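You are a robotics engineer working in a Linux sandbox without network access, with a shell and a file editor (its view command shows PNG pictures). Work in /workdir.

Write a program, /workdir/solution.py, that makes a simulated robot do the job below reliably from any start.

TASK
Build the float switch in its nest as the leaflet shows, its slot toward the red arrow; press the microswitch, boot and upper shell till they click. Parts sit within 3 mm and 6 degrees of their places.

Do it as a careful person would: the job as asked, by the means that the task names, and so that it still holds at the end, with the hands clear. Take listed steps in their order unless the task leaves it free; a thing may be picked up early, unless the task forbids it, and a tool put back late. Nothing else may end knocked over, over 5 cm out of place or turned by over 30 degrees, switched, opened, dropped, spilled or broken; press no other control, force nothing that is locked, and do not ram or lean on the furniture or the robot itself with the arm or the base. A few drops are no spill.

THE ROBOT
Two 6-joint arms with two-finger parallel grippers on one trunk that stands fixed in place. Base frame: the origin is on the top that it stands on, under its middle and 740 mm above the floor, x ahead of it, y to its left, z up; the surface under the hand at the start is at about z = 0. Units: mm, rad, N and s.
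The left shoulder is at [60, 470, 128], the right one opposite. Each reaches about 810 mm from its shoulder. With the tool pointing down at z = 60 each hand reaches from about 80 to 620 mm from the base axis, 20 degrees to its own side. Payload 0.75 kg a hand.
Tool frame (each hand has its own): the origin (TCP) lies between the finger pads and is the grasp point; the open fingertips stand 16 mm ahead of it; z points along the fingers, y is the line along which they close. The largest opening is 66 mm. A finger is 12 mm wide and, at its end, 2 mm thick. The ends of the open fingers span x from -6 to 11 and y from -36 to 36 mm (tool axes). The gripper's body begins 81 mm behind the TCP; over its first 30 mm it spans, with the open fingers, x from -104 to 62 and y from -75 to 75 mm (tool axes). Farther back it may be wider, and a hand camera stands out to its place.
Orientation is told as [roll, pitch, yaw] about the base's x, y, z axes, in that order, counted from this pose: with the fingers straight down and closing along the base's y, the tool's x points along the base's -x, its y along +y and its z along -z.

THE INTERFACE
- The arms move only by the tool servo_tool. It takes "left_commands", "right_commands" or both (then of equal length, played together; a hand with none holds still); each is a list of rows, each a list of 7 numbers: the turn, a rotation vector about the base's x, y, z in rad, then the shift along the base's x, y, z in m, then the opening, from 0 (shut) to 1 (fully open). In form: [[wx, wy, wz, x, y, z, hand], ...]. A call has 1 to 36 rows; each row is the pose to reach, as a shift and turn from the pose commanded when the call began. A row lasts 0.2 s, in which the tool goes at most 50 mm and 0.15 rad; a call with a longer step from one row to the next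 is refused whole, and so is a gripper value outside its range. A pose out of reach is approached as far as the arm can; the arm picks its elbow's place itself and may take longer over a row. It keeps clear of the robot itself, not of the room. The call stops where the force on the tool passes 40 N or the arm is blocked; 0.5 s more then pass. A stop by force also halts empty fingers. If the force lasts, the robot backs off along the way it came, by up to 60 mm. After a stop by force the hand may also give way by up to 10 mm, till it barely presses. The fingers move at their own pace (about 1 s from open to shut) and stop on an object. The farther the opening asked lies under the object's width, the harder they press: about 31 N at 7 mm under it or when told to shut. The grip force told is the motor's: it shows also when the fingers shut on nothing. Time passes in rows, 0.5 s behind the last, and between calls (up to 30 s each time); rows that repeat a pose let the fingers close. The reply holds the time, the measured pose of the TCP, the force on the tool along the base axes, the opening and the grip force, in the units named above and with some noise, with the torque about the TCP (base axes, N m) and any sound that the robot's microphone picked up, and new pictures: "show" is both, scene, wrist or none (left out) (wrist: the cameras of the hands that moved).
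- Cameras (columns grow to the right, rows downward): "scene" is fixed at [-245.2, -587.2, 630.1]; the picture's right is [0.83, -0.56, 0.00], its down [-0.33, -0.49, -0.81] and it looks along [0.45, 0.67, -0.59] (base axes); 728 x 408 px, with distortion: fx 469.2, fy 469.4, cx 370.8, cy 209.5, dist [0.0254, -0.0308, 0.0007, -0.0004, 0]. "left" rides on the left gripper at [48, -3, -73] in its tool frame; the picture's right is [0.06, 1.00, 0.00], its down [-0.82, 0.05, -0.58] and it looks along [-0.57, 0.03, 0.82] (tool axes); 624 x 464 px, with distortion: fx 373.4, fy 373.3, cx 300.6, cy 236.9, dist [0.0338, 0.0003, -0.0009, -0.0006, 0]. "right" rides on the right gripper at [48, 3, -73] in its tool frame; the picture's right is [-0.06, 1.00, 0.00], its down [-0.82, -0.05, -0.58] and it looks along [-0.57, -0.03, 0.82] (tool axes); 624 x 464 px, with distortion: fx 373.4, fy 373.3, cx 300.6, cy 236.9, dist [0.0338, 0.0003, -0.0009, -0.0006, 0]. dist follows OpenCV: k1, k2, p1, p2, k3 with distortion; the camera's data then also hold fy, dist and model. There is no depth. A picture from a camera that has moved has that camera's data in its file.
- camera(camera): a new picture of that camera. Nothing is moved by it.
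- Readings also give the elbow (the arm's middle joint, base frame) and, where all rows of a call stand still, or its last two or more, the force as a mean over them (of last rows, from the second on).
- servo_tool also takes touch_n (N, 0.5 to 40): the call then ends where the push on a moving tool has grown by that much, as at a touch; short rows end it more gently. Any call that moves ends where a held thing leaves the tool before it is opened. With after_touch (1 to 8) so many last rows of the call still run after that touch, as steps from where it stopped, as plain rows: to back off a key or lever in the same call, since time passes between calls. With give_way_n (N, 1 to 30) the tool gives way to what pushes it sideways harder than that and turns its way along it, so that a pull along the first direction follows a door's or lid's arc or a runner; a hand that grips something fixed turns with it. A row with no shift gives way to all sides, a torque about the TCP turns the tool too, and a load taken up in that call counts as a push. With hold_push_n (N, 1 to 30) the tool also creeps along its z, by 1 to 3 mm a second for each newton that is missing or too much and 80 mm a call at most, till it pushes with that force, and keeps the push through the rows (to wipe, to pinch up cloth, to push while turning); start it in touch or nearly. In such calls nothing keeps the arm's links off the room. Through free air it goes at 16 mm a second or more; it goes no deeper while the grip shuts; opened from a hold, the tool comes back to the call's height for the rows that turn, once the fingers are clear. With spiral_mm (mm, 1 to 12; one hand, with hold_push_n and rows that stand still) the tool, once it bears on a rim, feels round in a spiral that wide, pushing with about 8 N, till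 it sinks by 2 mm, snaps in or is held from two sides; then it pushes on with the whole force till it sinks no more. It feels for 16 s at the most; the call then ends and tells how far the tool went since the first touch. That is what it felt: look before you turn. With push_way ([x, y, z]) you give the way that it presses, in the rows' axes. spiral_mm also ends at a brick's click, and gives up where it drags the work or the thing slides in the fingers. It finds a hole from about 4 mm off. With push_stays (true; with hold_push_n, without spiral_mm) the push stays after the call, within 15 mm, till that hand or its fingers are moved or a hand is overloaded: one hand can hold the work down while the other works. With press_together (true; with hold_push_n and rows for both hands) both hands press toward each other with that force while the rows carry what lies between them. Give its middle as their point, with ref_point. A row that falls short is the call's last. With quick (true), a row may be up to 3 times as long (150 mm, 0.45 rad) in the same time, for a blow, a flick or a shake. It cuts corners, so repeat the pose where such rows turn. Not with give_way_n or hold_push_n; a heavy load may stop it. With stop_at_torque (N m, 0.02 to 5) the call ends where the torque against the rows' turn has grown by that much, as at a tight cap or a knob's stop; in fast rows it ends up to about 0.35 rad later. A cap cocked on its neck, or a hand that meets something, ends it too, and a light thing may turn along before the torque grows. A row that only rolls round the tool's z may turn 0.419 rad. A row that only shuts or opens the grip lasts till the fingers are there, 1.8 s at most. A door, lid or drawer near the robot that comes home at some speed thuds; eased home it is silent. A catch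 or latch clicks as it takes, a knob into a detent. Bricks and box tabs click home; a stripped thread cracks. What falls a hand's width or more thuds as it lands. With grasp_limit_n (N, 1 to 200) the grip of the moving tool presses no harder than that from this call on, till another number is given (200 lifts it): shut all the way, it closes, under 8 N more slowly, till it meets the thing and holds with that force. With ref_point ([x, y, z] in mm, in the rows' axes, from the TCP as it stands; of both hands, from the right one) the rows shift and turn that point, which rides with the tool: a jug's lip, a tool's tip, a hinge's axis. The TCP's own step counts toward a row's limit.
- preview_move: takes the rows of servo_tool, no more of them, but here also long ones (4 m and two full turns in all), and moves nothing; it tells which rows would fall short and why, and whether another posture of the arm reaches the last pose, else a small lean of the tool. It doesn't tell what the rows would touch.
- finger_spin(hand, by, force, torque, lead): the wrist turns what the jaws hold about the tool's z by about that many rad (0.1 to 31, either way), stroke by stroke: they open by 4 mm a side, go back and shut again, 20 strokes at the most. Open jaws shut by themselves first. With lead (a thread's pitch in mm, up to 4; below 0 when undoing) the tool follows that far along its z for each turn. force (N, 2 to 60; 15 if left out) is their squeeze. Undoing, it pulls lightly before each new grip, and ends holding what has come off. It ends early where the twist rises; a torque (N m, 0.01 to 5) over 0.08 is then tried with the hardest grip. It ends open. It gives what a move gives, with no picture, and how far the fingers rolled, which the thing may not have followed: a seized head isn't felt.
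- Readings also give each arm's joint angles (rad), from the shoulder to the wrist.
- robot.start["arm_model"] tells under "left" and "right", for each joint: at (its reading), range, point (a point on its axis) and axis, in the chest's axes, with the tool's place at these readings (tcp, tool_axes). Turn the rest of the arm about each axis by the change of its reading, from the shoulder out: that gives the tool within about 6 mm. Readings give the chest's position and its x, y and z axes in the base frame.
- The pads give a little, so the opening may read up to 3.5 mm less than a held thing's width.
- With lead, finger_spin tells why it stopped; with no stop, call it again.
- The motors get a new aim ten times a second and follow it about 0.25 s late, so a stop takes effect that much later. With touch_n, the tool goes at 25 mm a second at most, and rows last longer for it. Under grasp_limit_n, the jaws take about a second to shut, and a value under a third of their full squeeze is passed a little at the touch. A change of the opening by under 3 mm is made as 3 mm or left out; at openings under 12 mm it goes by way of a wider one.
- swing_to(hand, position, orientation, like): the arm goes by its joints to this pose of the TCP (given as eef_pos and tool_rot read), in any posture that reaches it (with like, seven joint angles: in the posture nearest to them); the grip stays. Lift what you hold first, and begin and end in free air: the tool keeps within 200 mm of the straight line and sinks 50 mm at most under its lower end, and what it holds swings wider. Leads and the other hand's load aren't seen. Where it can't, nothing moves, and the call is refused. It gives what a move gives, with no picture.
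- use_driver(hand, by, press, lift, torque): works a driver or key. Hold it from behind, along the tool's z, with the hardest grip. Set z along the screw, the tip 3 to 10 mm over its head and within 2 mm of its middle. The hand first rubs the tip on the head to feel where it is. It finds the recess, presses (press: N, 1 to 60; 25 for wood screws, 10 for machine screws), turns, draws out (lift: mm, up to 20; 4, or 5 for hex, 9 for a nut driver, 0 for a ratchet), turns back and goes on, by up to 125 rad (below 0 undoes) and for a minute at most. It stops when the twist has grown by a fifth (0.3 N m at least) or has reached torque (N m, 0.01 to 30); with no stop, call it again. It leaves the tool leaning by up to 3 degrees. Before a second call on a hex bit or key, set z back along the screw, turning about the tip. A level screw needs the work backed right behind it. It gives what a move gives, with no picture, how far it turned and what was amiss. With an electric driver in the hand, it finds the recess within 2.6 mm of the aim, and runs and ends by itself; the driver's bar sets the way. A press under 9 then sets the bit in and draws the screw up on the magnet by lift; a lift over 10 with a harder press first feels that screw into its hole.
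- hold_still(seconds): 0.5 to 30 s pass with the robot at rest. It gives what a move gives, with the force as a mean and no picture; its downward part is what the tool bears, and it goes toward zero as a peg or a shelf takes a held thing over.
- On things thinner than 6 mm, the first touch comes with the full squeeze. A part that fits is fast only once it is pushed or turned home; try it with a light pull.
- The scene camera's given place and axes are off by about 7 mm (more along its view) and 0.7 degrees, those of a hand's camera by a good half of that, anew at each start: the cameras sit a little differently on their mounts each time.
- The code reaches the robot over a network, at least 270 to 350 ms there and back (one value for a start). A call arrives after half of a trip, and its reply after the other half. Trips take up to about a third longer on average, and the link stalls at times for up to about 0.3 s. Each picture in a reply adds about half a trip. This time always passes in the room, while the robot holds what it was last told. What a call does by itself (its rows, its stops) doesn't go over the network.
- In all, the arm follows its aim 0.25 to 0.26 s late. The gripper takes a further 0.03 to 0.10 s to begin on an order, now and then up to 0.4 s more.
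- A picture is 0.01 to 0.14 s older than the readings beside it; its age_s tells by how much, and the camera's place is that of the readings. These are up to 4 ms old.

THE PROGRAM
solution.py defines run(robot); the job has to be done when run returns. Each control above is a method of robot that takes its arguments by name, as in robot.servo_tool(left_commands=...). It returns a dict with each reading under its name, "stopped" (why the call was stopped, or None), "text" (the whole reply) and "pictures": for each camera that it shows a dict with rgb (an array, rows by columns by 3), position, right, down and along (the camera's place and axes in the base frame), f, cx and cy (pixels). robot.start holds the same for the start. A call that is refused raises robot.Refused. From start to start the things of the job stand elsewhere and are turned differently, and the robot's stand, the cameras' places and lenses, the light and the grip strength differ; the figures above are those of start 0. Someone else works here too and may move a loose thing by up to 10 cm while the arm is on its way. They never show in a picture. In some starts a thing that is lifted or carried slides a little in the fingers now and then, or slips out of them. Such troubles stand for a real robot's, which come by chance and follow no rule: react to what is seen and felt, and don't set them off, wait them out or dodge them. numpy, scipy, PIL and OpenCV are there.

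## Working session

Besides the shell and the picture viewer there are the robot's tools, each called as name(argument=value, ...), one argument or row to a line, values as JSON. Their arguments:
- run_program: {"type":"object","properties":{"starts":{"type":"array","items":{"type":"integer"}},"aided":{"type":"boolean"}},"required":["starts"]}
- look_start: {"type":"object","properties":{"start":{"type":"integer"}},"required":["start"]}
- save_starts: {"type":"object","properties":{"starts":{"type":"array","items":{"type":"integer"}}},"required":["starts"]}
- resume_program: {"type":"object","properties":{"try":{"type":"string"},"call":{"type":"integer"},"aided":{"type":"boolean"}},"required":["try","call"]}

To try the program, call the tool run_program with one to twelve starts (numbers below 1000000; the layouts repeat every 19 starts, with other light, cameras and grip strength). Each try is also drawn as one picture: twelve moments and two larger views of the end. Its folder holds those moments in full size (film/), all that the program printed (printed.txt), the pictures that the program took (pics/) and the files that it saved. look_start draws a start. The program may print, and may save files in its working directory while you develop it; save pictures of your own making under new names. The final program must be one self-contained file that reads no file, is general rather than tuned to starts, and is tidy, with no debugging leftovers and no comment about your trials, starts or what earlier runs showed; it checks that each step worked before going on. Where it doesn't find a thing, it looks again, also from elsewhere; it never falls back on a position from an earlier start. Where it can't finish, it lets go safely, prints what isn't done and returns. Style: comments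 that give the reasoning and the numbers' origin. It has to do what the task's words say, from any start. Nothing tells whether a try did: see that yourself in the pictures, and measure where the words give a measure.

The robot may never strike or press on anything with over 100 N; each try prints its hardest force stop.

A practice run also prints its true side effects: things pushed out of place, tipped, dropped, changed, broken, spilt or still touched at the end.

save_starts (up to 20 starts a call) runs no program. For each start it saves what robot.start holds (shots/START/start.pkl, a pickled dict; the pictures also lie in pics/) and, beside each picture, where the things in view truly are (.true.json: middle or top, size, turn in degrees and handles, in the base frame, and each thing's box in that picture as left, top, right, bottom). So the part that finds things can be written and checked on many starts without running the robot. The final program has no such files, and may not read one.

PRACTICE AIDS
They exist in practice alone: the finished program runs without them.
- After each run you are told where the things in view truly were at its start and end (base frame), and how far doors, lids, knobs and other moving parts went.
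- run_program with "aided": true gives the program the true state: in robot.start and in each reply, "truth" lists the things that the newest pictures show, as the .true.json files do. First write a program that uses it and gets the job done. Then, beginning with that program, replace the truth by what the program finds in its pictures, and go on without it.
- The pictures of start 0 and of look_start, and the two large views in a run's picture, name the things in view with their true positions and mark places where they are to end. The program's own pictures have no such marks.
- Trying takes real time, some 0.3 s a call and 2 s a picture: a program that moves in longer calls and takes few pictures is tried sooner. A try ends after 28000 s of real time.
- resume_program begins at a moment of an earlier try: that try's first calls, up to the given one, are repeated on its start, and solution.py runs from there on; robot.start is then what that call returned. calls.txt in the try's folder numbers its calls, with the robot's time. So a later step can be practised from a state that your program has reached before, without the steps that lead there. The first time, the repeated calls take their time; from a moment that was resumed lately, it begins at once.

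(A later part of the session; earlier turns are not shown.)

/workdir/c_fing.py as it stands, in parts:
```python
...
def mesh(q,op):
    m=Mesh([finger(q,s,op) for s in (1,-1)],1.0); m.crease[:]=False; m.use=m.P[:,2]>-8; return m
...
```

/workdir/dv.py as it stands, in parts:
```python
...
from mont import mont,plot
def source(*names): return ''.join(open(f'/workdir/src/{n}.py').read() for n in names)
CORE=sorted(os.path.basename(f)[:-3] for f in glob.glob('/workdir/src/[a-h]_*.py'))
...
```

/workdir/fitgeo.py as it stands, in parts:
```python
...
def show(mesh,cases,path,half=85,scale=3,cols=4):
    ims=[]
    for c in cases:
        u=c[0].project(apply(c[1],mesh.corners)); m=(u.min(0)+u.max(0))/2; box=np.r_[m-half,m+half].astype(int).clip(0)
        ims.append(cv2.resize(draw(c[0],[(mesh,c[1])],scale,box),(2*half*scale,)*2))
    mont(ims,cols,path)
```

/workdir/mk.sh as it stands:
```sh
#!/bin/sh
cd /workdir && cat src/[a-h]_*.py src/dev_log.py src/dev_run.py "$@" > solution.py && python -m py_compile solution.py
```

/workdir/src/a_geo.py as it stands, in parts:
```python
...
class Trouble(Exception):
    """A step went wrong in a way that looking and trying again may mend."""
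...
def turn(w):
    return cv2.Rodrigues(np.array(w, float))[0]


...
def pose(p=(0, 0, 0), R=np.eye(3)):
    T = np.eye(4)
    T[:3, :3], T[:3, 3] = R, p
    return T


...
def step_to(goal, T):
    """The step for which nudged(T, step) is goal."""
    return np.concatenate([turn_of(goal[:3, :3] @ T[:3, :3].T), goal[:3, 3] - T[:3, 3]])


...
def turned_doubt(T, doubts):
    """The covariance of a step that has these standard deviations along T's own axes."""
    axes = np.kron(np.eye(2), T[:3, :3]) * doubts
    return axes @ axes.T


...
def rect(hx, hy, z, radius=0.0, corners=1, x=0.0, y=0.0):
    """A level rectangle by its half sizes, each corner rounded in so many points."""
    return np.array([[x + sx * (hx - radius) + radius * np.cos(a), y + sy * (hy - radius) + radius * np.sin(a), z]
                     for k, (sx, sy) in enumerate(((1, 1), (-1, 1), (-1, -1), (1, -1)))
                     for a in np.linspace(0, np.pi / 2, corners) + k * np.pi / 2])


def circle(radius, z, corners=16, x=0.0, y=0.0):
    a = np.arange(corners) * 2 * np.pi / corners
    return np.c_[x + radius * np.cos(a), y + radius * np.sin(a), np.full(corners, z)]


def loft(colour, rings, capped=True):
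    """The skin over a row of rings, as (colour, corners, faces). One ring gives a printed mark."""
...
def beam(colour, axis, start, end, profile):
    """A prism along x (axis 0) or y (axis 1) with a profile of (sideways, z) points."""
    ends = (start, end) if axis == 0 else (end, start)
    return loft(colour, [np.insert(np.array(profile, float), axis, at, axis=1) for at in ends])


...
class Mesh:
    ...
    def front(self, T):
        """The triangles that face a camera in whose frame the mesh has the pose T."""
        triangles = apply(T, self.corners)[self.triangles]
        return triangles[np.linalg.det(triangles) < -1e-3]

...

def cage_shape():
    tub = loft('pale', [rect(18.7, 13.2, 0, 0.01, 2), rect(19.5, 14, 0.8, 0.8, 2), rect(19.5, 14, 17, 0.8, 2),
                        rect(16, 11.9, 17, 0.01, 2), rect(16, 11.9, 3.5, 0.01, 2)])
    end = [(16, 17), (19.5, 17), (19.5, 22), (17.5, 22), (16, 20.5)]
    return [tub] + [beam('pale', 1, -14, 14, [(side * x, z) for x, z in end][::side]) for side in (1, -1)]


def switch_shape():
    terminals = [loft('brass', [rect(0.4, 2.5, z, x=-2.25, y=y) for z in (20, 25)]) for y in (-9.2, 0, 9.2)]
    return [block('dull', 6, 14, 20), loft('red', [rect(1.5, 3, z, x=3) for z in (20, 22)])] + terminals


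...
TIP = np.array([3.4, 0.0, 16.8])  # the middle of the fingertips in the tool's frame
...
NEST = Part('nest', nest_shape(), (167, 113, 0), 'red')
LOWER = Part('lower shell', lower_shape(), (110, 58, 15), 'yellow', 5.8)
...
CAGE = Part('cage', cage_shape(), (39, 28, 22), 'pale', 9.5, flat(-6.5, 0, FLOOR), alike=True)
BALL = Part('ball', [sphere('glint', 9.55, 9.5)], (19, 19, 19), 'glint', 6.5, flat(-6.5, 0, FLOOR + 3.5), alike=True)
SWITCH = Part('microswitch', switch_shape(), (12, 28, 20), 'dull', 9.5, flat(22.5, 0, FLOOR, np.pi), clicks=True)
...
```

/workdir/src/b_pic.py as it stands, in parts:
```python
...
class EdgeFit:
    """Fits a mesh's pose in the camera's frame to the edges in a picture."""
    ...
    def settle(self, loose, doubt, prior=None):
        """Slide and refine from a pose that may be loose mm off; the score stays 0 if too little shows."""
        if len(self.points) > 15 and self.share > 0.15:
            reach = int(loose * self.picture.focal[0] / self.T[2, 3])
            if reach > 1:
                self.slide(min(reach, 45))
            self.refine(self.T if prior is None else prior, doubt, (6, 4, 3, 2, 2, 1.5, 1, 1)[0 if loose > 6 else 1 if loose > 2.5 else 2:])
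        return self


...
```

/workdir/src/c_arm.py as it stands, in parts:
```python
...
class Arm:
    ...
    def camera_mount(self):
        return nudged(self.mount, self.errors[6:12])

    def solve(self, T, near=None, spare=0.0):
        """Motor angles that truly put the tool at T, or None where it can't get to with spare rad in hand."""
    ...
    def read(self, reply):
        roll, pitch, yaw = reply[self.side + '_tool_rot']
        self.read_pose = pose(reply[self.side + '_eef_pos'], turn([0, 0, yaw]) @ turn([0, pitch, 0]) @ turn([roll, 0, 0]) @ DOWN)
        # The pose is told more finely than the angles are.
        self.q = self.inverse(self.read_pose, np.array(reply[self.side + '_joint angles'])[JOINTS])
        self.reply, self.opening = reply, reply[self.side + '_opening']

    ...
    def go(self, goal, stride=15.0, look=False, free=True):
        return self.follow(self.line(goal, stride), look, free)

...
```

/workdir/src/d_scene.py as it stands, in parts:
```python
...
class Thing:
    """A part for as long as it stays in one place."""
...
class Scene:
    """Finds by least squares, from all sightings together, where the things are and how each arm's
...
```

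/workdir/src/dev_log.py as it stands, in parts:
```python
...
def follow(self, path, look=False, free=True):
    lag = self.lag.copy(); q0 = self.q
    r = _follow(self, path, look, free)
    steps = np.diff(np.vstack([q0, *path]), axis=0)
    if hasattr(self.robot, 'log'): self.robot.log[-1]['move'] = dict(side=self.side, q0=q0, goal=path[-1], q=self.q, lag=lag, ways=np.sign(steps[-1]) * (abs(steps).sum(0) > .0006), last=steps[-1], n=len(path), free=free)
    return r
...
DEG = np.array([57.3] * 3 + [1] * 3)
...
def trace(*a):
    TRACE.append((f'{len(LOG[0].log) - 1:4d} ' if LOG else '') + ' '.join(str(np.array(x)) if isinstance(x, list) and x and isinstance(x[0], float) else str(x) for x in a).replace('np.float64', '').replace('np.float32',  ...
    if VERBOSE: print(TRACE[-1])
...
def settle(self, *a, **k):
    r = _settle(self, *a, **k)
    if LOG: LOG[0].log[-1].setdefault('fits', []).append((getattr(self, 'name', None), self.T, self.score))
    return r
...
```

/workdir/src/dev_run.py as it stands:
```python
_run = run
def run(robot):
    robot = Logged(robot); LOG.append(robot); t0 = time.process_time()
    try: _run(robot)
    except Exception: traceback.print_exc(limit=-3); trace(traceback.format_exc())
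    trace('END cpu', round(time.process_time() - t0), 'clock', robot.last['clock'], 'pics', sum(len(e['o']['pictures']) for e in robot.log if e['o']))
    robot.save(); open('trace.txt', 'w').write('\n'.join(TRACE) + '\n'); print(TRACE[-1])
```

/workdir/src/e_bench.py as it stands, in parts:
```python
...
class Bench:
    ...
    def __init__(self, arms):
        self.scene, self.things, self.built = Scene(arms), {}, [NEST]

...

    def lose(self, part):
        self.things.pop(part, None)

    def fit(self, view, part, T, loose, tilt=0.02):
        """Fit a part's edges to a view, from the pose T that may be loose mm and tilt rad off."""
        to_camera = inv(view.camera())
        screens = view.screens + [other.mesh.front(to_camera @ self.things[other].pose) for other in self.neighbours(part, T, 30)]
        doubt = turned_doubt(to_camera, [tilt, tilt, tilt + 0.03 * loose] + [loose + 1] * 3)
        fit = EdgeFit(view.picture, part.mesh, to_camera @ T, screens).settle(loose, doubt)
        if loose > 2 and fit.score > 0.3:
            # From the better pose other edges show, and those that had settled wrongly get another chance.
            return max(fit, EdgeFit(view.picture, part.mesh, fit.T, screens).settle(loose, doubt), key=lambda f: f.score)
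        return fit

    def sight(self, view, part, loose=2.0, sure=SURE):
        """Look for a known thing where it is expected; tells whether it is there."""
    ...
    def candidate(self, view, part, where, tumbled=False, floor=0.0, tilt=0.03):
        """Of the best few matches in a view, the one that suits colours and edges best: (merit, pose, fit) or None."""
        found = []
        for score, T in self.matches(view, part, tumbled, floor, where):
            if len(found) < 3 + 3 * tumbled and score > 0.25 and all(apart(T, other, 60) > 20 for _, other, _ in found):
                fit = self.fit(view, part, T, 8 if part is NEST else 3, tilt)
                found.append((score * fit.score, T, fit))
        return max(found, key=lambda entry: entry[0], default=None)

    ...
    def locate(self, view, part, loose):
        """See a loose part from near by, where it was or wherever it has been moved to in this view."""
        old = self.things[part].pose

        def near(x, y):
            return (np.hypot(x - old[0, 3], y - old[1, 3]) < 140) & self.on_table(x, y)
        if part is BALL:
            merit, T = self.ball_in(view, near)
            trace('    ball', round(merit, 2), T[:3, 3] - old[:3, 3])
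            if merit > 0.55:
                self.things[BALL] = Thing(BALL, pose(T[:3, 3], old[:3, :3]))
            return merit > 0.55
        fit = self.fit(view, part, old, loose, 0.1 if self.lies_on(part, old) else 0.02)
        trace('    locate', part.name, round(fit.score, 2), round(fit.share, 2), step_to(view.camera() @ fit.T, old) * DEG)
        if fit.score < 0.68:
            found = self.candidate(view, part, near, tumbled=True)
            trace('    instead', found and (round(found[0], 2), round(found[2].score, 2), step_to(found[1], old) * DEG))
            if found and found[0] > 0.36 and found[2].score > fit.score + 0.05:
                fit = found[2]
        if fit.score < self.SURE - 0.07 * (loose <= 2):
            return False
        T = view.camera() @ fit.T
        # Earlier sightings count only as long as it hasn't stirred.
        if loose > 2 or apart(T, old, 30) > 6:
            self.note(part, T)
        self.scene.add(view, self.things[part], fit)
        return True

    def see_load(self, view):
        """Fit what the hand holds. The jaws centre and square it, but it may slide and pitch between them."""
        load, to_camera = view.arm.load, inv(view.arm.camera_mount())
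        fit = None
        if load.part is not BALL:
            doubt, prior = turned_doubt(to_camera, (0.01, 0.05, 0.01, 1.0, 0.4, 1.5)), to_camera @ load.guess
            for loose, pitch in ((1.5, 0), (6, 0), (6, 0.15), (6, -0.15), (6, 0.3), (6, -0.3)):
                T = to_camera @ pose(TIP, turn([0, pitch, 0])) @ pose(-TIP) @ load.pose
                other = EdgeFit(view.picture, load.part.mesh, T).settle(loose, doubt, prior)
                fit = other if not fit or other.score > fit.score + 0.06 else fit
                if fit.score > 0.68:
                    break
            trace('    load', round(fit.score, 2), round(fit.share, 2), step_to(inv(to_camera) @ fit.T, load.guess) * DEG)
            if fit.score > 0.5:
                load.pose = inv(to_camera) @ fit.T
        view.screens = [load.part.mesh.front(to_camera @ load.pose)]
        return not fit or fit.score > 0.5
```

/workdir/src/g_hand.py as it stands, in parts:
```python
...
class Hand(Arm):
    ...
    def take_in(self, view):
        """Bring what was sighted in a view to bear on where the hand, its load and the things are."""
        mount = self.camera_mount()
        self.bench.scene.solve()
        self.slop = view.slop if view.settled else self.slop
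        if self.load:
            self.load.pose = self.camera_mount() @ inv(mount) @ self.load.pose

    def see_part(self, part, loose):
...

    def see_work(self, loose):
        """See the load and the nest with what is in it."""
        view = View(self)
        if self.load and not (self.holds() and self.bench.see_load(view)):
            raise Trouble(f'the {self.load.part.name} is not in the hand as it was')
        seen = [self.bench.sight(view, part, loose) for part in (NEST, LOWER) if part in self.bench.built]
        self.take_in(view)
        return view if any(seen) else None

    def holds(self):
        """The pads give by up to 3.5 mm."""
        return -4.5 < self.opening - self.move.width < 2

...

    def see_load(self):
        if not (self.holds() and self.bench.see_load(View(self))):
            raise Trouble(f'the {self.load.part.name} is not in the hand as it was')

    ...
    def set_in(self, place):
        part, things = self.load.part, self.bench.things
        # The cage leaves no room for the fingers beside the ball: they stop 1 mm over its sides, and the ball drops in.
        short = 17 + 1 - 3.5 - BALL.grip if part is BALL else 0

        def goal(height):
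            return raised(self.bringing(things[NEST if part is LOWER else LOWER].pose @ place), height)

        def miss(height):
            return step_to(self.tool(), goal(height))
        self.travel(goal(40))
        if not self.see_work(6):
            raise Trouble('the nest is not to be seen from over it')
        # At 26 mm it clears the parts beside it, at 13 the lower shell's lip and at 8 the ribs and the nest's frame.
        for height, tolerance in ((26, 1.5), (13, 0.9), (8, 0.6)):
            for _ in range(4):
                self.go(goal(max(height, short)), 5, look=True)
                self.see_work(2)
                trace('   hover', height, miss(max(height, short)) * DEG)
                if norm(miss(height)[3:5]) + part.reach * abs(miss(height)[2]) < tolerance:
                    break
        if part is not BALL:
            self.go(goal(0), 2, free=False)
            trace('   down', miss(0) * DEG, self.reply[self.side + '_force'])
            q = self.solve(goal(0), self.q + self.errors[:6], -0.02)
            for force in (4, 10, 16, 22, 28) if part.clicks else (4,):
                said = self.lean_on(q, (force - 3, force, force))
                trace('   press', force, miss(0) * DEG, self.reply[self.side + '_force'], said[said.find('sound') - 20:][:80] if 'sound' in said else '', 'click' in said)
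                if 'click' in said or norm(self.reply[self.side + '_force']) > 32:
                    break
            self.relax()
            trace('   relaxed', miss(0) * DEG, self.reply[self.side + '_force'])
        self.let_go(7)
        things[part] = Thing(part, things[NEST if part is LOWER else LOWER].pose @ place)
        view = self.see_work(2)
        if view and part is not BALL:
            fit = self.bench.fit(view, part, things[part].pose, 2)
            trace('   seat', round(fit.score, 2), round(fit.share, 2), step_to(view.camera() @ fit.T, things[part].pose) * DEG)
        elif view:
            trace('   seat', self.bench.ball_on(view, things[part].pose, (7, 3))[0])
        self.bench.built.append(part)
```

View /workdir/tmp/a.png

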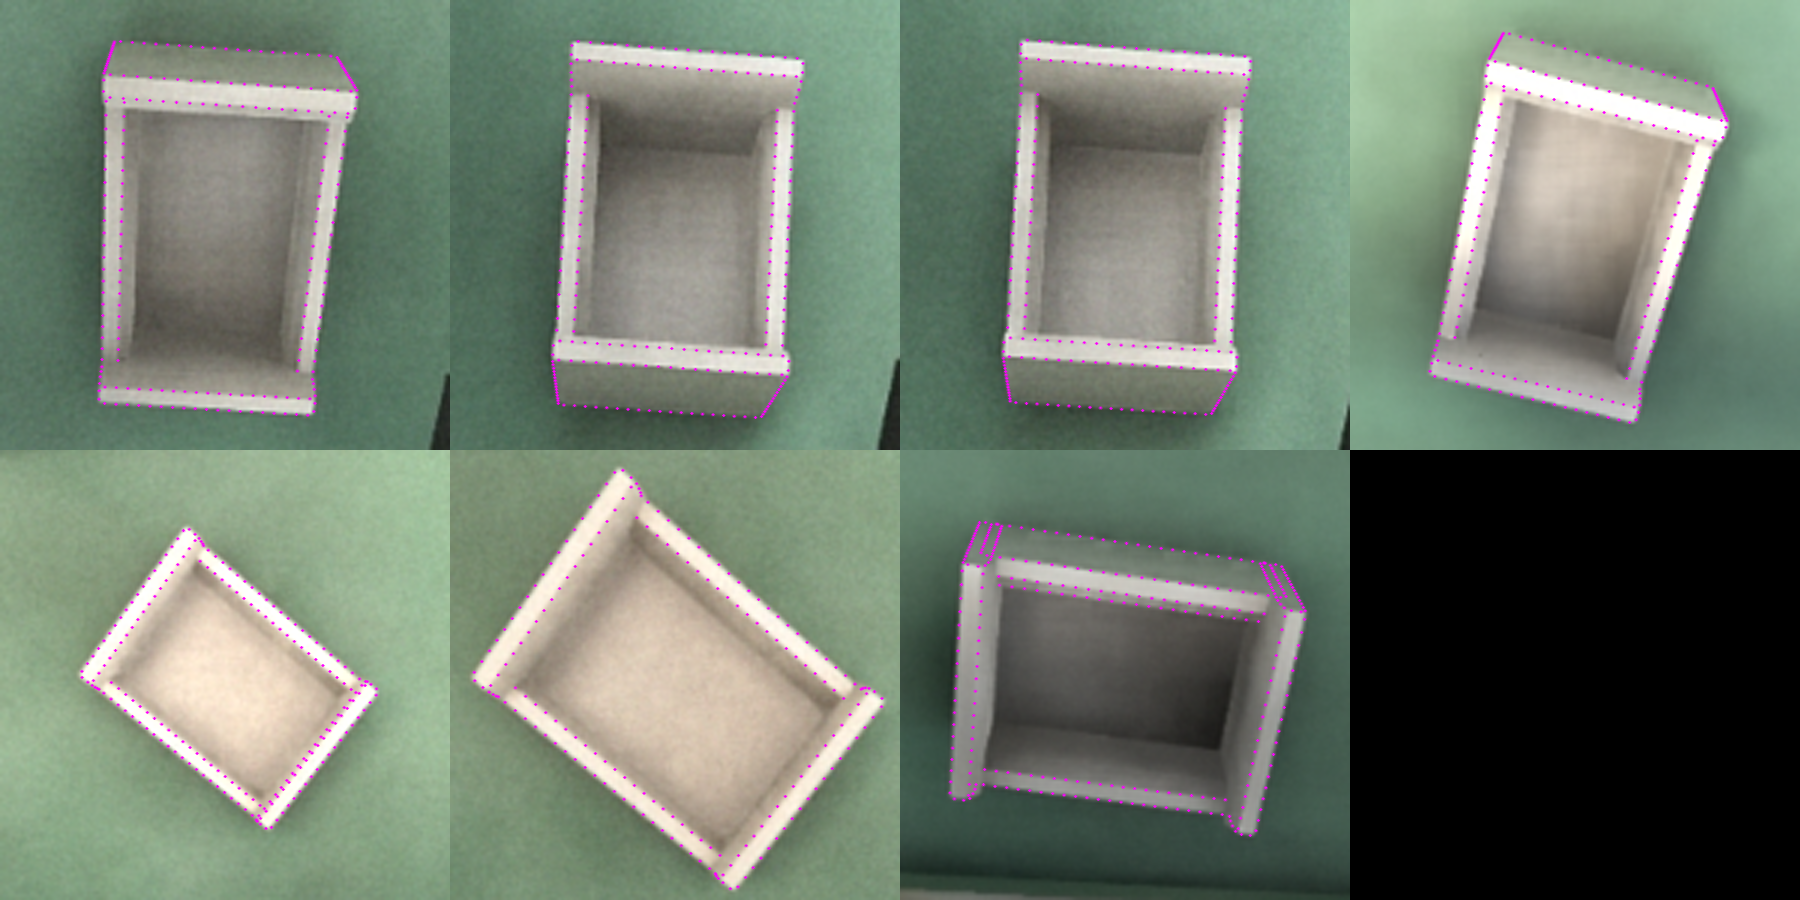

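```bash
cd /workdir && cat > ed.py <<'EOF'
def sub(name, *pairs):
    f='/workdir/src/'+name+'.py'; s=open(f).read()
    for a,b in zip(pairs[::2],pairs[1::2]):
        assert s.count(a)==1,(s.count(a),a)
        s=s.replace(a,b)
    open(f,'w').write(s)
def between(name,a,b,new):
    f='/workdir/src/'+name+'.py'; s=open(f).read(); assert s.count(a)==1,(s.count(a),a)
    i=s.index(a); j=s.index(b,i+1) if b else len(s)
    open(f,'w').write(s[:i]+new+s[j:])
EOF
python - <<'EOF'
from ed import *
between('a_geo','def cage_shape','def switch_shape','''def cage_shape():
    """Floor and sides end inside the walls they meet, as the corners between them hardly show."""
    end, side = [(17.1, 0), (19.5, 0), (19.5, 22), (17.1, 22)], [(10.2, 0), (14, 0), (14, 16.7), (11.9, 16.7), (10.2, 13.8)]
    return [loft('pale', [rect(18, 12.5, 3)])] + [beam('pale', axis, -half, half, [(sign * at, z) for at, z in profile][::sign])
                                                  for axis, half, profile in ((1, 14, end), (0, 18, side)) for sign in (1, -1)]


''')
sub('b_pic','''        if len(self.points) > 15 and self.share > 0.15:''','''        if len(self.points) > (15 if self.share > 0.15 else 50):''')
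sub('e_bench','''[tilt, tilt, tilt + 0.03 * loose] + [loose + 1] * 3)''','''[tilt, tilt, tilt + 0.03 * loose, loose + 1, loose + 1, 100 * tilt])''',
'''    def lose(self, part):
        self.things.pop(part, None)
''','''    def lose(self, part):
        self.last_seen[part] = self.things.pop(part).pose
''','''self.scene, self.things, self.built = Scene(arms), {}, [NEST]''','''self.scene, self.things, self.last_seen, self.built = Scene(arms), {}, {}, [NEST]''',
'''                found.append((score * fit.score, T, fit))
''','''                # Upside down, a part shows fewer edges, which then fit more easily.
                found.append((score * fit.score * (1 if T[2, 2] > 0.9 or T[2, 0] < -0.9 and part is SWITCH else 0.85), T, fit))
''',
'''        if fit.score < 0.68:
            found''','''        if fit.score < (0.68 if loose > 2 else 0.55):
            found''',
'''found[0] > 0.36 and found[2].score > fit.score + 0.05''','''found[0] > (0.2 if found[2].score > 0.7 else 0.36) and found[2].score > fit.score + 0.05''')
between('e_bench','    def see_load',None,'''    def see_load(self, view):
        """Fit what the hand holds. The jaws centre and square it, but it may slide and pitch between them:
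        that is believed only where it suits the picture clearly better."""
        load, to_camera = view.arm.load, inv(view.arm.camera_mount())

        def fit(T, loose, doubts):
            edges = EdgeFit(view.picture, load.part.mesh, to_camera @ T)
            return edges.settle(loose, turned_doubt(to_camera, doubts), edges.T)
        best = None
        if load.part is not BALL:
            best = stayed = fit(load.guess, 0, (0.003, 0.004, 0.004, 0.25, 0.25, 0.25))
            for loose, pitch in ((2, 0), (6, 0), (6, 0.15), (6, -0.15), (6, 0.3), (6, -0.3)):
                if loose > 2 and best.score > 0.65:
                    break
                slid = fit(pose(TIP, turn([0, pitch, 0])) @ pose(-TIP) @ load.guess, loose, (0.01, 0.06, 0.01, loose, 0.4, loose))
                best = slid if slid.score > best.score + 0.06 else best
            trace('    load', round(stayed.score, 2), round(best.score, 2), round(best.share, 2), step_to(inv(to_camera) @ best.T, load.guess) * DEG, 'SLID' * (best is not stayed))
            if best.score > 0.5:
                load.pose = inv(to_camera) @ best.T
                load.guess = load.guess if best is stayed else load.pose
        view.screens = [load.part.mesh.front(to_camera @ load.pose)]
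        return not best or best.score > 0.5
''')
sub('g_hand','''            self.load.pose = self.camera_mount() @ inv(mount) @ self.load.pose
''','''            self.load.pose, self.load.guess = self.camera_mount() @ inv(mount) @ [self.load.pose, self.load.guess]
''','''        seen = [self.bench.sight(view, part, loose) for part in (NEST, LOWER) if part in self.bench.built]
        self.take_in(view)
        return view if any(seen) else None
''','''        seen = [self.bench.sight(view, part, 2) or self.bench.sight(view, part, 6, 0.7) for part in (NEST, LOWER) if part in self.bench.built]
        self.take_in(view)
        return view
''','def see_work(self, loose):','def see_work(self):',
'''        if not self.see_work(6):
            raise Trouble('the nest is not to be seen from over it')
''','''        self.see_work()
''','''                self.see_work(2)
''','''                self.see_work()
''','''        view = self.see_work(2)
        if view and part is not BALL:''','''        if part is not LOWER:
            # It has half a millimetre of play in the nest.
            things[LOWER] = Thing(LOWER, things[LOWER].pose, (0.002, 0.002, 0.1, 5, 5, 0.3))
        view = self.see_work()
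        if part is not BALL:''','        elif view:','        else:',
'''            q = self.solve(goal(0), self.q + self.errors[:6], -0.02)
''','''            for radius in (1.2, 2.2):
                if miss(0)[5] > 3:
                    # It has caught on an edge: circle under light pressure till it slips in.
                    level = goal(miss(0)[5] - 2.5)
                    ring = [self.solve(pose(at) @ level, self.q + self.errors[:6], -0.02) for at in circle(radius, 0, 8)]
                    self.follow(ring + ring[:2], free=False)
                    trace('   circled', miss(0) * DEG, self.reply[self.side + '_force'])
                    self.go(goal(0), 2, free=False)
                    trace('   down', miss(0) * DEG, self.reply[self.side + '_force'])
            q = self.solve(goal(0), self.q + self.errors[:6], -0.02)
''','17 + 1 - 3.5 - BALL.grip','16.7 + 1 - 3 - BALL.grip')
sub('a_geo','FLOOR + 3.5)','FLOOR + 3)')
EOF
./mk.sh
```

```text
(no output)
```

run_program(
  starts=[2,16,0,9,5,15],
  aided=true,
)

```text
start 2: the program ran to its end; ended at 950 s after 240 calls; force stops 0; side effects: none; picture: runs/010_start2/film.png
truly, at the start (base frame, mm): lower float shell middle [163.0, 131.0, 8.0], turned 163.0 degrees; ballast weight middle [331.0, 133.0, 12.0], turned 69.0 degrees; ball cage middle [384.0, -2.0, 11.0], turned 170.0 degrees; steel ball middle [387.0, 108.0, 10.0], turned 152.0 degrees; microswitch middle [203.0, -174.0, 6.0], turned -58.0 degrees; cable boot middle [334.0, -78.0, 11.0], turned 28.0 degrees; upper float shell middle [151.0, -15.0, 16.0], turned 141.0 degrees; float switch leaflet middle [597.0, 36.0, 133.0], turned -97.0 degrees
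truly, at the end (base frame, mm): lower float shell middle [290.0, 20.0, 16.0], turned -90.0 degrees; ballast weight middle [290.0, 59.0, 24.0], turned -90.0 degrees; ball cage middle [289.0, 27.0, 23.0], turned 90.0 degrees; steel ball middle [289.0, 28.0, 25.0], turned 62.0 degrees; microswitch middle [204.0, -149.0, 10.0], turned -30.0 degrees; cable boot middle [334.0, -78.0, 11.0], turned 28.0 degrees; upper float shell middle [151.0, -15.0, 16.0], turned 141.0 degrees
Trying again: the microswitch is not to be seen where it was.
Trying again: the microswitch is not to be seen where it was.
Trying again: the microswitch is not to be seen where it was.
Trying again: the microswitch is not to be seen where it was.
Trying again: the microswitch is not to be seen where it was.
Trying again: the microswitch lies elsewhere than was thought.
Not done: the microswitch would not go in.
 240 END cpu 372 clock 949.5 pics 180

start 16: the program ran to its end; ended at 925 s after 249 calls; force stops 0; side effects: none; picture: runs/010_start16/film.png
truly, at the start (base frame, mm): lower float shell middle [250.0, 221.0, 8.0], turned -29.0 degrees; ballast weight middle [276.0, 306.0, 12.0], turned -81.0 degrees; ball cage middle [197.0, 18.0, 11.0], turned 86.0 degrees; steel ball middle [292.0, 197.0, 22.0], turned 171.0 degrees; microswitch middle [311.0, -116.0, 6.0], turned -88.0 degrees; cable boot middle [297.0, -308.0, 11.0], turned -102.0 degrees; upper float shell middle [202.0, -93.0, 16.0], turned 150.0 degrees; float switch leaflet middle [453.0, 147.0, 133.0], turned -91.0 degrees
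truly, at the end (base frame, mm): lower float shell middle [290.0, 20.0, 16.0], turned -90.0 degrees; ballast weight middle [290.0, 59.0, 24.0], turned 90.0 degrees; ball cage middle [290.0, 27.0, 23.0], turned 90.0 degrees; steel ball middle [290.0, 26.0, 25.0], turned 81.0 degrees; microswitch middle [331.0, -121.0, 10.0], turned -59.0 degrees; cable boot middle [297.0, -308.0, 11.0], turned -102.0 degrees; upper float shell middle [202.0, -93.0, 16.0], turned 150.0 degrees; float switch leaflet middle [453.0, 147.0, 133.0], turned -91.0 degrees
Trying again: the microswitch is not to be seen where it was.
Trying again: the microswitch is not to be seen where it was.
Trying again: the microswitch is not to be seen where it was.
Trying again: the microswitch is not to be seen where it was.
Trying again: the microswitch is not to be seen.
Trying again: the microswitch is not to be seen where it was.
Trying again: the microswitch is not to be seen.
Not done: the microswitch would not go in.
 249 END cpu 623 clock 924.9 pics 193

start 0: the program ran to its end; ended at 698 s after 221 calls; force stops 0; side effects: fs entry is still touched; picture: runs/010_start0/film.png
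truly, at the start (base frame, mm): lower float shell middle [295.0, 298.0, 8.0], turned 148.0 degrees; ballast weight middle [144.0, 75.0, 12.0], turned -133.0 degrees; ball cage middle [314.0, 195.0, 11.0], turned 143.0 degrees; steel ball middle [375.0, 87.0, 10.0], turned 2.0 degrees; microswitch middle [116.0, -96.0, 6.0], turned -163.0 degrees; cable boot middle [152.0, -3.0, 11.0], turned -58.0 degrees; upper float shell middle [128.0, -251.0, 16.0], turned -153.0 degrees; float switch leaflet middle [545.0, 31.0, 133.0], turned -92.0 degrees
truly, at the end (base frame, mm): lower float shell middle [240.0, 20.0, 16.0], turned -90.0 degrees; ballast weight middle [240.0, 59.0, 24.0], turned 90.0 degrees; ball cage middle [240.0, 27.0, 23.0], turned 90.0 degrees; steel ball middle [239.0, 29.0, 25.0], turned 92.0 degrees; microswitch middle [240.0, -2.0, 22.0], turned -90.0 degrees; cable boot middle [234.0, -358.0, 264.0], turned 180.0 degrees; upper float shell middle [128.0, -251.0, 16.0], turned -153.0 degrees
Trying again: the boot is not to be seen where it was.
Trying again: the boot is not to be seen where it was.
Trying again: the boot is not in the hand as it was.
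Not done: load.
 221 END cpu 90 clock 698.0 pics 146

start 9: the program ran to its end; ended at 661 s after 190 calls; force stops 0; side effects: none; picture: runs/010_start9/film.png
truly, at the start (base frame, mm): lower float shell middle [145.0, 45.0, 8.0], turned -118.0 degrees; ballast weight middle [376.0, 31.0, 12.0], turned -86.0 degrees; ball cage middle [214.0, 262.0, 11.0], turned 88.0 degrees; steel ball middle [300.0, 192.0, 10.0], turned -111.0 degrees; microswitch middle [346.0, 191.0, 6.0], turned 77.0 degrees; cable boot middle [99.0, -68.0, 11.0], turned 42.0 degrees; upper float shell middle [184.0, -235.0, 16.0], turned 151.0 degrees; float switch leaflet middle [587.0, -62.0, 133.0], turned -96.0 degrees
truly, at the end (base frame, mm): lower float shell middle [290.0, 20.0, 16.0], turned -90.0 degrees; ballast weight middle [289.0, 58.0, 24.0], turned -90.0 degrees; ball cage middle [290.0, 26.0, 23.0], turned -90.0 degrees; steel ball middle [290.0, 26.0, 25.0], turned 159.0 degrees; microswitch middle [325.0, 182.0, 10.0], turned 0.0 degrees; cable boot middle [99.0, -68.0, 11.0], turned 42.0 degrees; upper float shell middle [184.0, -235.0, 16.0], turned 151.0 degrees
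Trying again: the microswitch is not to be seen where it was.
Trying again: the microswitch is not to be seen where it was.
Trying again: the microswitch is not to be seen where it was.
Trying again: the microswitch is not to be seen where it was.
Trying again: the microswitch is not to be seen where it was.
Trying again: the microswitch is not to be seen where it was.
Trying again: the microswitch is not to be seen where it was.
Not done: the microswitch would not go in.
 190 END cpu 236 clock 661.1 pics 135

start 5: the program ran to its end; ended at 195 s after 47 calls; force stops 0; side effects: none; picture: runs/010_start5/film.png
truly, at the start (base frame, mm): lower float shell middle [295.0, 279.0, 8.0], turned -170.0 degrees; ballast weight middle [374.0, 136.0, 12.0], turned -28.0 degrees; ball cage middle [214.0, 91.0, 11.0], turned -31.0 degrees; steel ball middle [386.0, 7.0, 10.0], turned -131.0 degrees; microswitch middle [338.0, -135.0, 6.0], turned 36.0 degrees; cable boot middle [159.0, -56.0, 11.0], turned -161.0 degrees; upper float shell middle [310.0, -263.0, 16.0], turned -174.0 degrees; float switch leaflet middle [588.0, -107.0, 133.0], turned -78.0 degrees
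truly, at the end (base frame, mm): lower float shell middle [294.0, 278.0, 8.0], turned -169.0 degrees; ballast weight middle [374.0, 136.0, 12.0], turned -28.0 degrees; ball cage middle [214.0, 91.0, 11.0], turned -31.0 degrees; steel ball middle [386.0, 7.0, 10.0], turned -131.0 degrees; microswitch middle [338.0, -135.0, 6.0], turned 36.0 degrees; cable boot middle [159.0, -56.0, 11.0], turned -161.0 degrees; upper float shell middle [310.0, -263.0, 16.0], turned -174.0 degrees
Trying again: the left arm stopped short: stopped in row 7 (left hand): the held thing left the tool; the commanded pose is now the measured one.
Not done: load.
  47 END cpu 80 clock 194.3 pics 39

start 15: the program ran to its end; ended at 1207 s after 356 calls; force stops 0; side effects: none; picture: runs/010_start15/film.png
truly, at the start (base frame, mm): lower float shell middle [182.0, 200.0, 8.0], turned 89.0 degrees; ballast weight middle [324.0, 132.0, 12.0], turned -50.0 degrees; ball cage middle [169.0, 82.0, 11.0], turned -36.0 degrees; steel ball middle [291.0, 56.0, 18.0], turned 118.0 degrees; microswitch middle [408.0, 92.0, 6.0], turned 127.0 degrees; cable boot middle [212.0, -176.0, 11.0], turned -89.0 degrees; upper float shell middle [323.0, -158.0, 16.0], turned -114.0 degrees; float switch leaflet middle [572.0, 74.0, 133.0], turned -89.0 degrees
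truly, at the end (base frame, mm): lower float shell middle [290.0, 19.0, 16.0], turned -90.0 degrees; ballast weight middle [289.0, 58.0, 24.0], turned -90.0 degrees; ball cage middle [290.0, 26.0, 23.0], turned -90.0 degrees; steel ball middle [289.0, 26.0, 25.0], turned -151.0 degrees; microswitch middle [290.0, -3.0, 22.0], turned -90.0 degrees; cable boot middle [212.0, -176.0, 11.0], turned -89.0 degrees; upper float shell middle [323.0, -158.0, 16.0], turned -114.0 degrees
Trying again: the weight is not to be seen where it was.
Trying again: the weight is not to be seen where it was.
Trying again: the weight is not to be seen where it was.
Trying again: the boot is not to be seen where it was.
Trying again: the boot is not to be seen where it was.
Trying again: the boot is not to be seen where it was.
Trying again: the boot is not to be seen where it was.
Trying again: the boot is not to be seen where it was.
Trying again: the boot is not to be seen where it was.
Trying again: the boot is not to be seen where it was.
Trying again: the boot is not to be seen where it was.
Not done: the boot would not go in.
 356 END cpu 207 clock 1206.5 pics 278
```

```bash
cd /workdir; for k in 0 15; do echo == $k; grep -E "MOVE|down|press|seat|SLID|circled|TROUBLE|closed|micro|boot|instead" runs/010_start$k/trace.txt | cut -c1-150 | head -90 | tail -n +8; done
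```

```text
== 0
  54 MOVE weight left [150. 150.   0.] tilt 22 cost 10.7 at [145.   73.7  -0. ]
  59    closed 35.4 36.0 26.6
  60     load 0.73 0.92 0.76 [-0.1 -1.8  0.  -1.1 -0.  -0.6] SLID
  63    down 2 [-0.3  0.   0.4 -0.9 -0.3  1. ] [2.1 0.4 3.5]
  66 MOVE weight left into nest tilt 0 cost 2.6 at [148.8 149.5   0. ]
  71    closed 35.4 36.0 25.4
  80    down [ 0.1 -0.  -0.1 -0.3 -0.2  0. ] [ 0.   1.5 -2. ]
  81    press 4 [ 0.1  0.1 -0.1 -0.3 -0.1 -0.3] [ 3.4 -6.4 12.7]  False
  84    seat 0.72 0.82 [ 0.  -0.4 -0.  -0.5 -0.1  0.6]
  84 MOVE cage left into nest tilt 0 cost 0.0 at [314.  195.2   0.1]
  89    closed 26.9 28.0 30.3
  96    down [-0.2 -0.   0.  -0.2 -0.4 -0.2] [ 3.8 -7.1  0.6]
  97    press 4 [-0.1 -0.   0.  -0.2 -0.2 -0.5] [-0.3 -0.7  9.8]  False
 100    seat 0.86 0.87 [-0.3  0.1  0.1 -0.1  0.   0.5]
 100 MOVE ball left into nest tilt 0 cost 0.0 at [375.9  86.4   0. ]
 105    closed 17.4 19.0 23.7
 112    seat 0.054669676956615954
 112 MOVE microswitch right [ 233.1 -112.7    6. ] tilt 22 cost 19.1 at [127.4 -94.6   6. ]
 114     locate microswitch 0.93 1.0 [-0.5  0.4  0.3 -0.8  1.4 -0.1]
 115     locate microswitch 0.91 1.0 [-0.1  0.1 -0.1 -0.   0.3  0.2]
 116     locate microswitch 0.9 1.0 [-0.   0.1 -0.  -0.1  0.2  0. ]
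 118    closed 26.9 28.0 30.5
 122    down 2 [ 0.1 -0.1  0.   0.8  0.5 -0.8] [0.5 3.7 2.5]
 125     locate microswitch 0.88 1.0 [ 0.  -0.  -0.1  0.  -0.2 -0.4]
 125 MOVE microswitch right [ 240. -120.    0.] tilt 40 cost 10.7 at [ 234.  -112.4    6. ]
 127     locate microswitch 0.81 1.0 [ 0.4  0.8  0.1  0.4 -0.4 -0.4]
 128     locate microswitch 0.85 1.0 [ 0.3  0.6  0.  -0.2  0.3 -0.6]
 129     locate microswitch 0.86 1.0 [ 0.4  0.4  0.  -0.2  0.6 -0.4]
 131    closed 26.9 28.0 25.1
 136    down 2 [ 0.2 -0.   0.1 -0.3  0.1 -0.4] [-6.9 -5.   0. ]
 139     locate microswitch 0.73 1.0 [-0.1 -0.4  0.7 -0.8  0.5 -0.8]
 139 MOVE microswitch right into nest tilt 0 cost 0.0 at [ 239.9 -119.6   -0. ]
 140     locate microswitch 0.67 1.0 [ 0.4  0.3 -0.6 -1.   0.6 -0.4]
 140     instead (0.42, 0.67, array([-0. ,  0. , -1.1, -1.9, -1.4,  0. ]))
 141     locate microswitch 0.58 1.0 [ 0.4  0.3 -0.1 -0.3  0.2 -0.2]
 142     locate microswitch 0.6 1.0 [ 0.3  0.4  0.  -0.1  0.5 -0.3]
 144    closed 26.9 28.0 25.4
 151    down [ 0.3 -0.  -0.1  0.1  1.1  3.8] [1.3 4.6 2.7]
 152    circled [-0.   0.   0.1  0.2  0.8  1.7] [1.3 2.4 0.1]
 153    down [ 0.2 -0.1  0.2  0.2  0.7  0.9] [ 3.2 10.1  2.5]
 154    press 4 [ 0.2 -0.1  0.3  0.2  0.6  0.6] [ 1.8  7.5 13.2]  False
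 155    press 10 [ 0.1 -0.1 -0.1 -0.1  0.8 -0.2] [ 3.3  7.2 20.5]  False
 156    press 16 [ 0.1 -0.1 -0.1 -0.2  0.9 -0.3] [ -4.3 -12.3  19.3]  False
 157    press 22 [ 0.   0.  -0.1 -0.2  1.  -0.3] [ -6.3 -14.1  24.7]  False
 158    press 28 [-0.   0.   0.  -0.2  1.  -0.4] [ -7.2 -13.5  32.8]  False
 161    seat 0.59 0.89 [ 0.5  0.5 -0.  -0.3  1.3 -0.3]
 161 MOVE boot right [ 240. -150.    0.] tilt 22 cost 9.5 at [147.9   4.3  -0.1]
 162     locate boot 0.73 1.0 [ 2.5  1.2 -0.  -0.9  1.8  0.5]
 163     locate boot 0.72 1.0 [ 0.7  0.3 -0.  -0.2  0.3  0.7]
 164     locate boot 0.74 1.0 [ 0.1 -0.1 -0.1 -0.2  0.3  1. ]
 166    closed 18.9 20.0 24.2
 167     load 0.63 0.69 0.74 [-0.2  0.4  0.5 -1.5  0.1  4.1] SLID
 170    down 2 [-0.4  0.1  0.1 -0.4 -0.9 -2.2] [ 0.5 -0.2  0.2]
 171    down 4 [ 0.  -0.1 -0.1 -0.4 -0.2 -3.4] [-4.  -1.8 -1.7]
 172    down 6 [ 0.1 -0.1  0.   0.3  0.7 -5.1] [0.  0.9 0.4]
 175     locate boot 0.72 1.0 [ 2.6  1.4  0.6 -0.8  1.  -0.4]
 175 MOVE boot right into nest tilt 0 cost 0.0 at [ 240.1 -149.    -0. ]
 177     locate boot 0.62 1.0 [ 0.6  0.2 -0.5 -0.2 -0.1 -0.5]
 177     instead (0.5, 0.62, array([-0. , -0. , -2.9, -1. ,  1.2,  0. ]))
 177 TROUBLE the boot is not to be seen where it was
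 195   found boot 0.6 0.77 [ 239.1 -147.8    0. ] [0. 0. 1.] [0.4] []
 195 MOVE boot right into nest tilt 0 cost 0.0 at [ 240.2 -150.5   -0. ]
 196     locate boot 0.62 1.0 [ 0.5  0.1  0.2 -0.3  1.3 -0.4]
 196     instead (0.49, 0.62, array([ 0. ,  0. , -2.2, -1.1,  2.7,  0. ]))
 196 TROUBLE the boot is not to be seen where it was
 214   found boot 0.59 0.76 [ 240.5 -149.1    0. ] [0. 0. 1.] [0.4] []
 214 MOVE boot right into nest tilt 0 cost 0.0 at [ 240.  -150.6   -0. ]
 215     locate boot 0.63 1.0 [ 0.5  0.2  0.4 -0.1  1.1 -0.1]
 215     instead (0.5, 0.63, array([ 0. ,  0. , -2.1, -0.9,  2.8,  0. ]))
 216     locate boot 0.58 1.0 [ 0.5  0.1 -0.1 -0.   0.1 -0.1]
 217     locate boot 0.57 1.0 [ 0.4  0.2  0.1 -0.2  0.3 -0.1]
 219    closed 19.0 20.0 25.1
 220 TROUBLE the boot is not in the hand as it was
== 15
  55    closed 56.9 58.0 30.4
  66    down [-0.1 -0.   0.  -0.  -0.   0.2] [-2.   5.  -2.4]
  67    press 4 [-0.1  0.1  0.  -0.  -0.   0.1] [-3.1  4.9  8. ]  False
  70    seat 0.73 0.82 [-0.   0.  -0.2 -0.2 -0.2  0.1]
  70 MOVE weight left into nest tilt 0 cost 0.0 at [325.2 131.6  -0. ]
  71     instead (0.56, 0.6, array([ 0. ,  0.1,  0.2, -3.2, -1.3,  0. ]))
  71 TROUBLE the weight is not to be seen where it was
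  89 MOVE weight left into nest tilt 0 cost 0.0 at [324.8 131.6   0. ]
  90     instead (0.57, 0.62, array([ 0. ,  0.1,  0.2, -2.8, -1.3, -0. ]))
  90 TROUBLE the weight is not to be seen where it was
 108 MOVE weight left into nest tilt 0 cost 0.0 at [324.2 131.7   0. ]
 109     instead (0.56, 0.61, array([-0. ,  0.1,  0.3, -3. , -1.4, -0. ]))
 109 TROUBLE the weight is not to be seen where it was
 127 MOVE weight left into nest tilt 0 cost 0.0 at [324.6 131.5   0. ]
 128     instead (0.57, 0.62, array([ 0. ,  0.1,  0.3, -2.6, -1.2, -0. ]))
 132    closed 35.3 36.0 26.2
 137     load 0.69 0.76 0.69 [ 0.1  0.8 -0.   0.7  0.  -0.9] SLID
 138    down [ 0.2  0.  -0.  -0.2 -0.2  0.8] [  5.6 -11.    4. ]
 139    press 4 [ 0.1  0.1 -0.  -0.1 -0.1  0.8] [0.5 0.8 9.2]  False
 142    seat 0.73 0.83 [-0.2 -1.1  0.2 -0.7  0.7  1.3]
 142 MOVE cage left into nest tilt 0 cost 2.5 at [170.6  82.1   0. ]
 147    closed 27.0 28.0 30.8
 155    down [ 0.1  0.  -0.   0.6 -0.2  0.2] [-3.9  8.1 -2.6]
 156    press 4 [-0.  -0.1  0.1  0.9 -0.6  0.1] [-3.2  6.2  8.3]  False
 159    seat 0.85 0.9 [-0.3  0.   0.3  0.5 -0.5  0.3]
 159 MOVE ball left into nest tilt 0 cost 0.0 at [392.8  28.4   0. ]
 164    closed 17.3 19.0 23.9
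 171    seat 0.058427077260736704
 171 MOVE microswitch left [339.8 181.9   6. ] tilt 0 cost 16.3 at [415.9  84.1   6. ]
 172     locate microswitch 0.67 1.0 [ 0.   0.4  0.4 -0.5 -0.  -0.1]
 172     instead (0.57, 0.67, array([ 0.1, -0. , -0.7, -0.4, -0.1, -0. ]))
 173     locate microswitch 0.64 1.0 [ 0.6 -0.9 -0.2  0.  -0.   0.1]
 174     locate microswitch 0.63 1.0 [ 0.6 -1.3 -0.2  0.1 -0.4  0.1]
 176    closed 19.1 20.0 23.8
 180    down 2 [-0.2 -0.  -0.  -0.   0.2  0. ] [-4.3  7.2 -2.1]
 183     locate microswitch 0.68 1.0 [ 2.4 -0.2 -0.2  0.7 -0.8 -0.3]
 183     instead (0.58, 0.67, array([ 0. ,  0. , -0.7,  0.5, -0.2, -0. ]))
 183 MOVE microswitch left [330. 180.   0.] tilt 40 cost 10.2 at [340.  181.9   6. ]
 184     locate microswitch 0.72 1.0 [ 0.1 -0.7  0.3  1.   1.4 -0.7]
 185     locate microswitch 0.74 1.0 [ 0.2 -0.4 -0.   0.1 -0.1 -0.5]
 186     locate microswitch 0.78 1.0 [ 0.  -0.4 -0.   0.1 -0.2 -0.4]
 188    closed 27.0 28.0 31.1
 193    down 2 [-0.3  0.  -0.  -0.2 -0.5  0.1] [0.4 1.3 0.8]
 196     locate microswitch 0.69 1.0 [ 0.5 -0.3  0.2 -0.2 -0.1 -0.4]
 196 MOVE microswitch left into nest tilt 0 cost 0.0 at [329.7 179.6  -0. ]
 198     locate microswitch 0.7 1.0 [ 0.2  0.1 -0.1  0.8  2.  -0.8]
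 199     locate microswitch 0.66 1.0 [-0.1  0.1  0.1  0.2 -0.7 -0.4]
 200     locate microswitch 0.65 1.0 [-0.2  0.1  0.  -0.1 -0.3 -0.2]
 202    closed 27.0 28.0 24.9
 209     load 0.47 0.55 0.65 [ 0.   1.8  0.   1.7  0.  -0.6] SLID
 210     load 0.5 0.57 0.71 [-0.  -5.6  0.  -2.  -0.  -0.4] SLID
 211     load 0.46 0.56 0.65 [ 0.1  3.1 -0.   1.3 -0.1 -0.2] SLID
 212    down [-0.2 -0.   0.2  0.   0.1  1.9] [-2.2  3.6 -1.3]
 213    press 4 [-0.3 -0.   0.2  0.2  0.1  1.7] [-1.6  4.7 10.4]  False
 214    press 10 [-0.1  0.1  0.2  0.1  0.5  0.6] [-4.3 11.7 17.4]  False
 215    press 16 [0.1 0.2 0.2 0.2 0.5 0.6] [-7.3 17.3 20.4]  False
 216    press 22 [-0.   0.1  0.2  0.2  0.5 -0.1] [-3.3  6.6 30.5]  False
 217    press 28 [-0.   0.1  0.2  0.3  0.5 -0.5] [-4.7 12.  34.2]  False
 220    seat 0.58 0.86 [ 0.1  0.1  0.2  0.1 -0.1 -0.4]
 220 MOVE boot right into nest tilt 0 cost 0.0 at [ 212.  -166.1   -0.1]
 222     locate boot 0.58 0.95 [ 1.  -0.1  0.1  0.3 -0.5 -1.1]
 222     instead (0.42, 0.57, array([-0. ,  0. , -0.7,  1.6, -0.5,  0.1]))
 222 TROUBLE the boot is not to be seen where it was
 240   found boot 0.51 0.75 [ 212.3 -165.2    0. ] [0. 0. 1.] [0.2] []
 240 MOVE boot right into nest tilt 0 cost 0.0 at [ 211.4 -165.9   -0. ]
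 241     locate boot 0.57 0.95 [ 1.2 -0.1 -0.6  1.2 -0.  -1.3]
 241     instead (0.4, 0.57, array([-0. ,  0.1, -1. ,  2.2, -0.6,  0. ]))
 241 TROUBLE the boot is not to be seen where it was
 259   found boot 0.51 0.76 [ 212.3 -165.2    0. ] [0. 0. 1.] [0.2] []
 259 MOVE boot right into nest tilt 0 cost 0.0 at [ 211.4 -165.7   -0. ]
 260     locate boot 0.56 0.94 [ 0.7 -0.1 -0.6  1.  -0.6 -1.1]
 260     instead (0.39, 0.56, array([-0. ,  0.1, -1.2,  2.2, -0.9,  0. ]))
 260 TROUBLE the boot is not to be seen where it was
 278   found boot 0.51 0.75 [ 212.3 -165.2    0. ] [0. 0. 1.] [0.2] []
 278 MOVE boot right into nest tilt 0 cost 0.0 at [ 211.4 -165.6   -0. ]
 279     locate boot 0.57 0.96 [ 0.4 -0.  -0.4  0.8 -1.2 -0.7]
 279     instead (0.41, 0.57, array([-0. ,  0.1, -1.1,  2.2, -1. ,  0. ]))
 279 TROUBLE the boot is not to be seen where it was
 297   found boot 0.53 0.74 [ 212.3 -165.2    0. ] [0. 0. 1.] [0.2] []
 297 MOVE boot right into nest tilt 0 cost 0.0 at [ 211.3 -165.9   -0. ]
 298     locate boot 0.57 0.95 [ 0.6  0.1 -0.4  1.1 -0.7 -1.1]
 298     instead (0.4, 0.57, array([-0. ,  0.1, -1. ,  2.3, -0.7,  0. ]))
 298 TROUBLE the boot is not to be seen where it was
```

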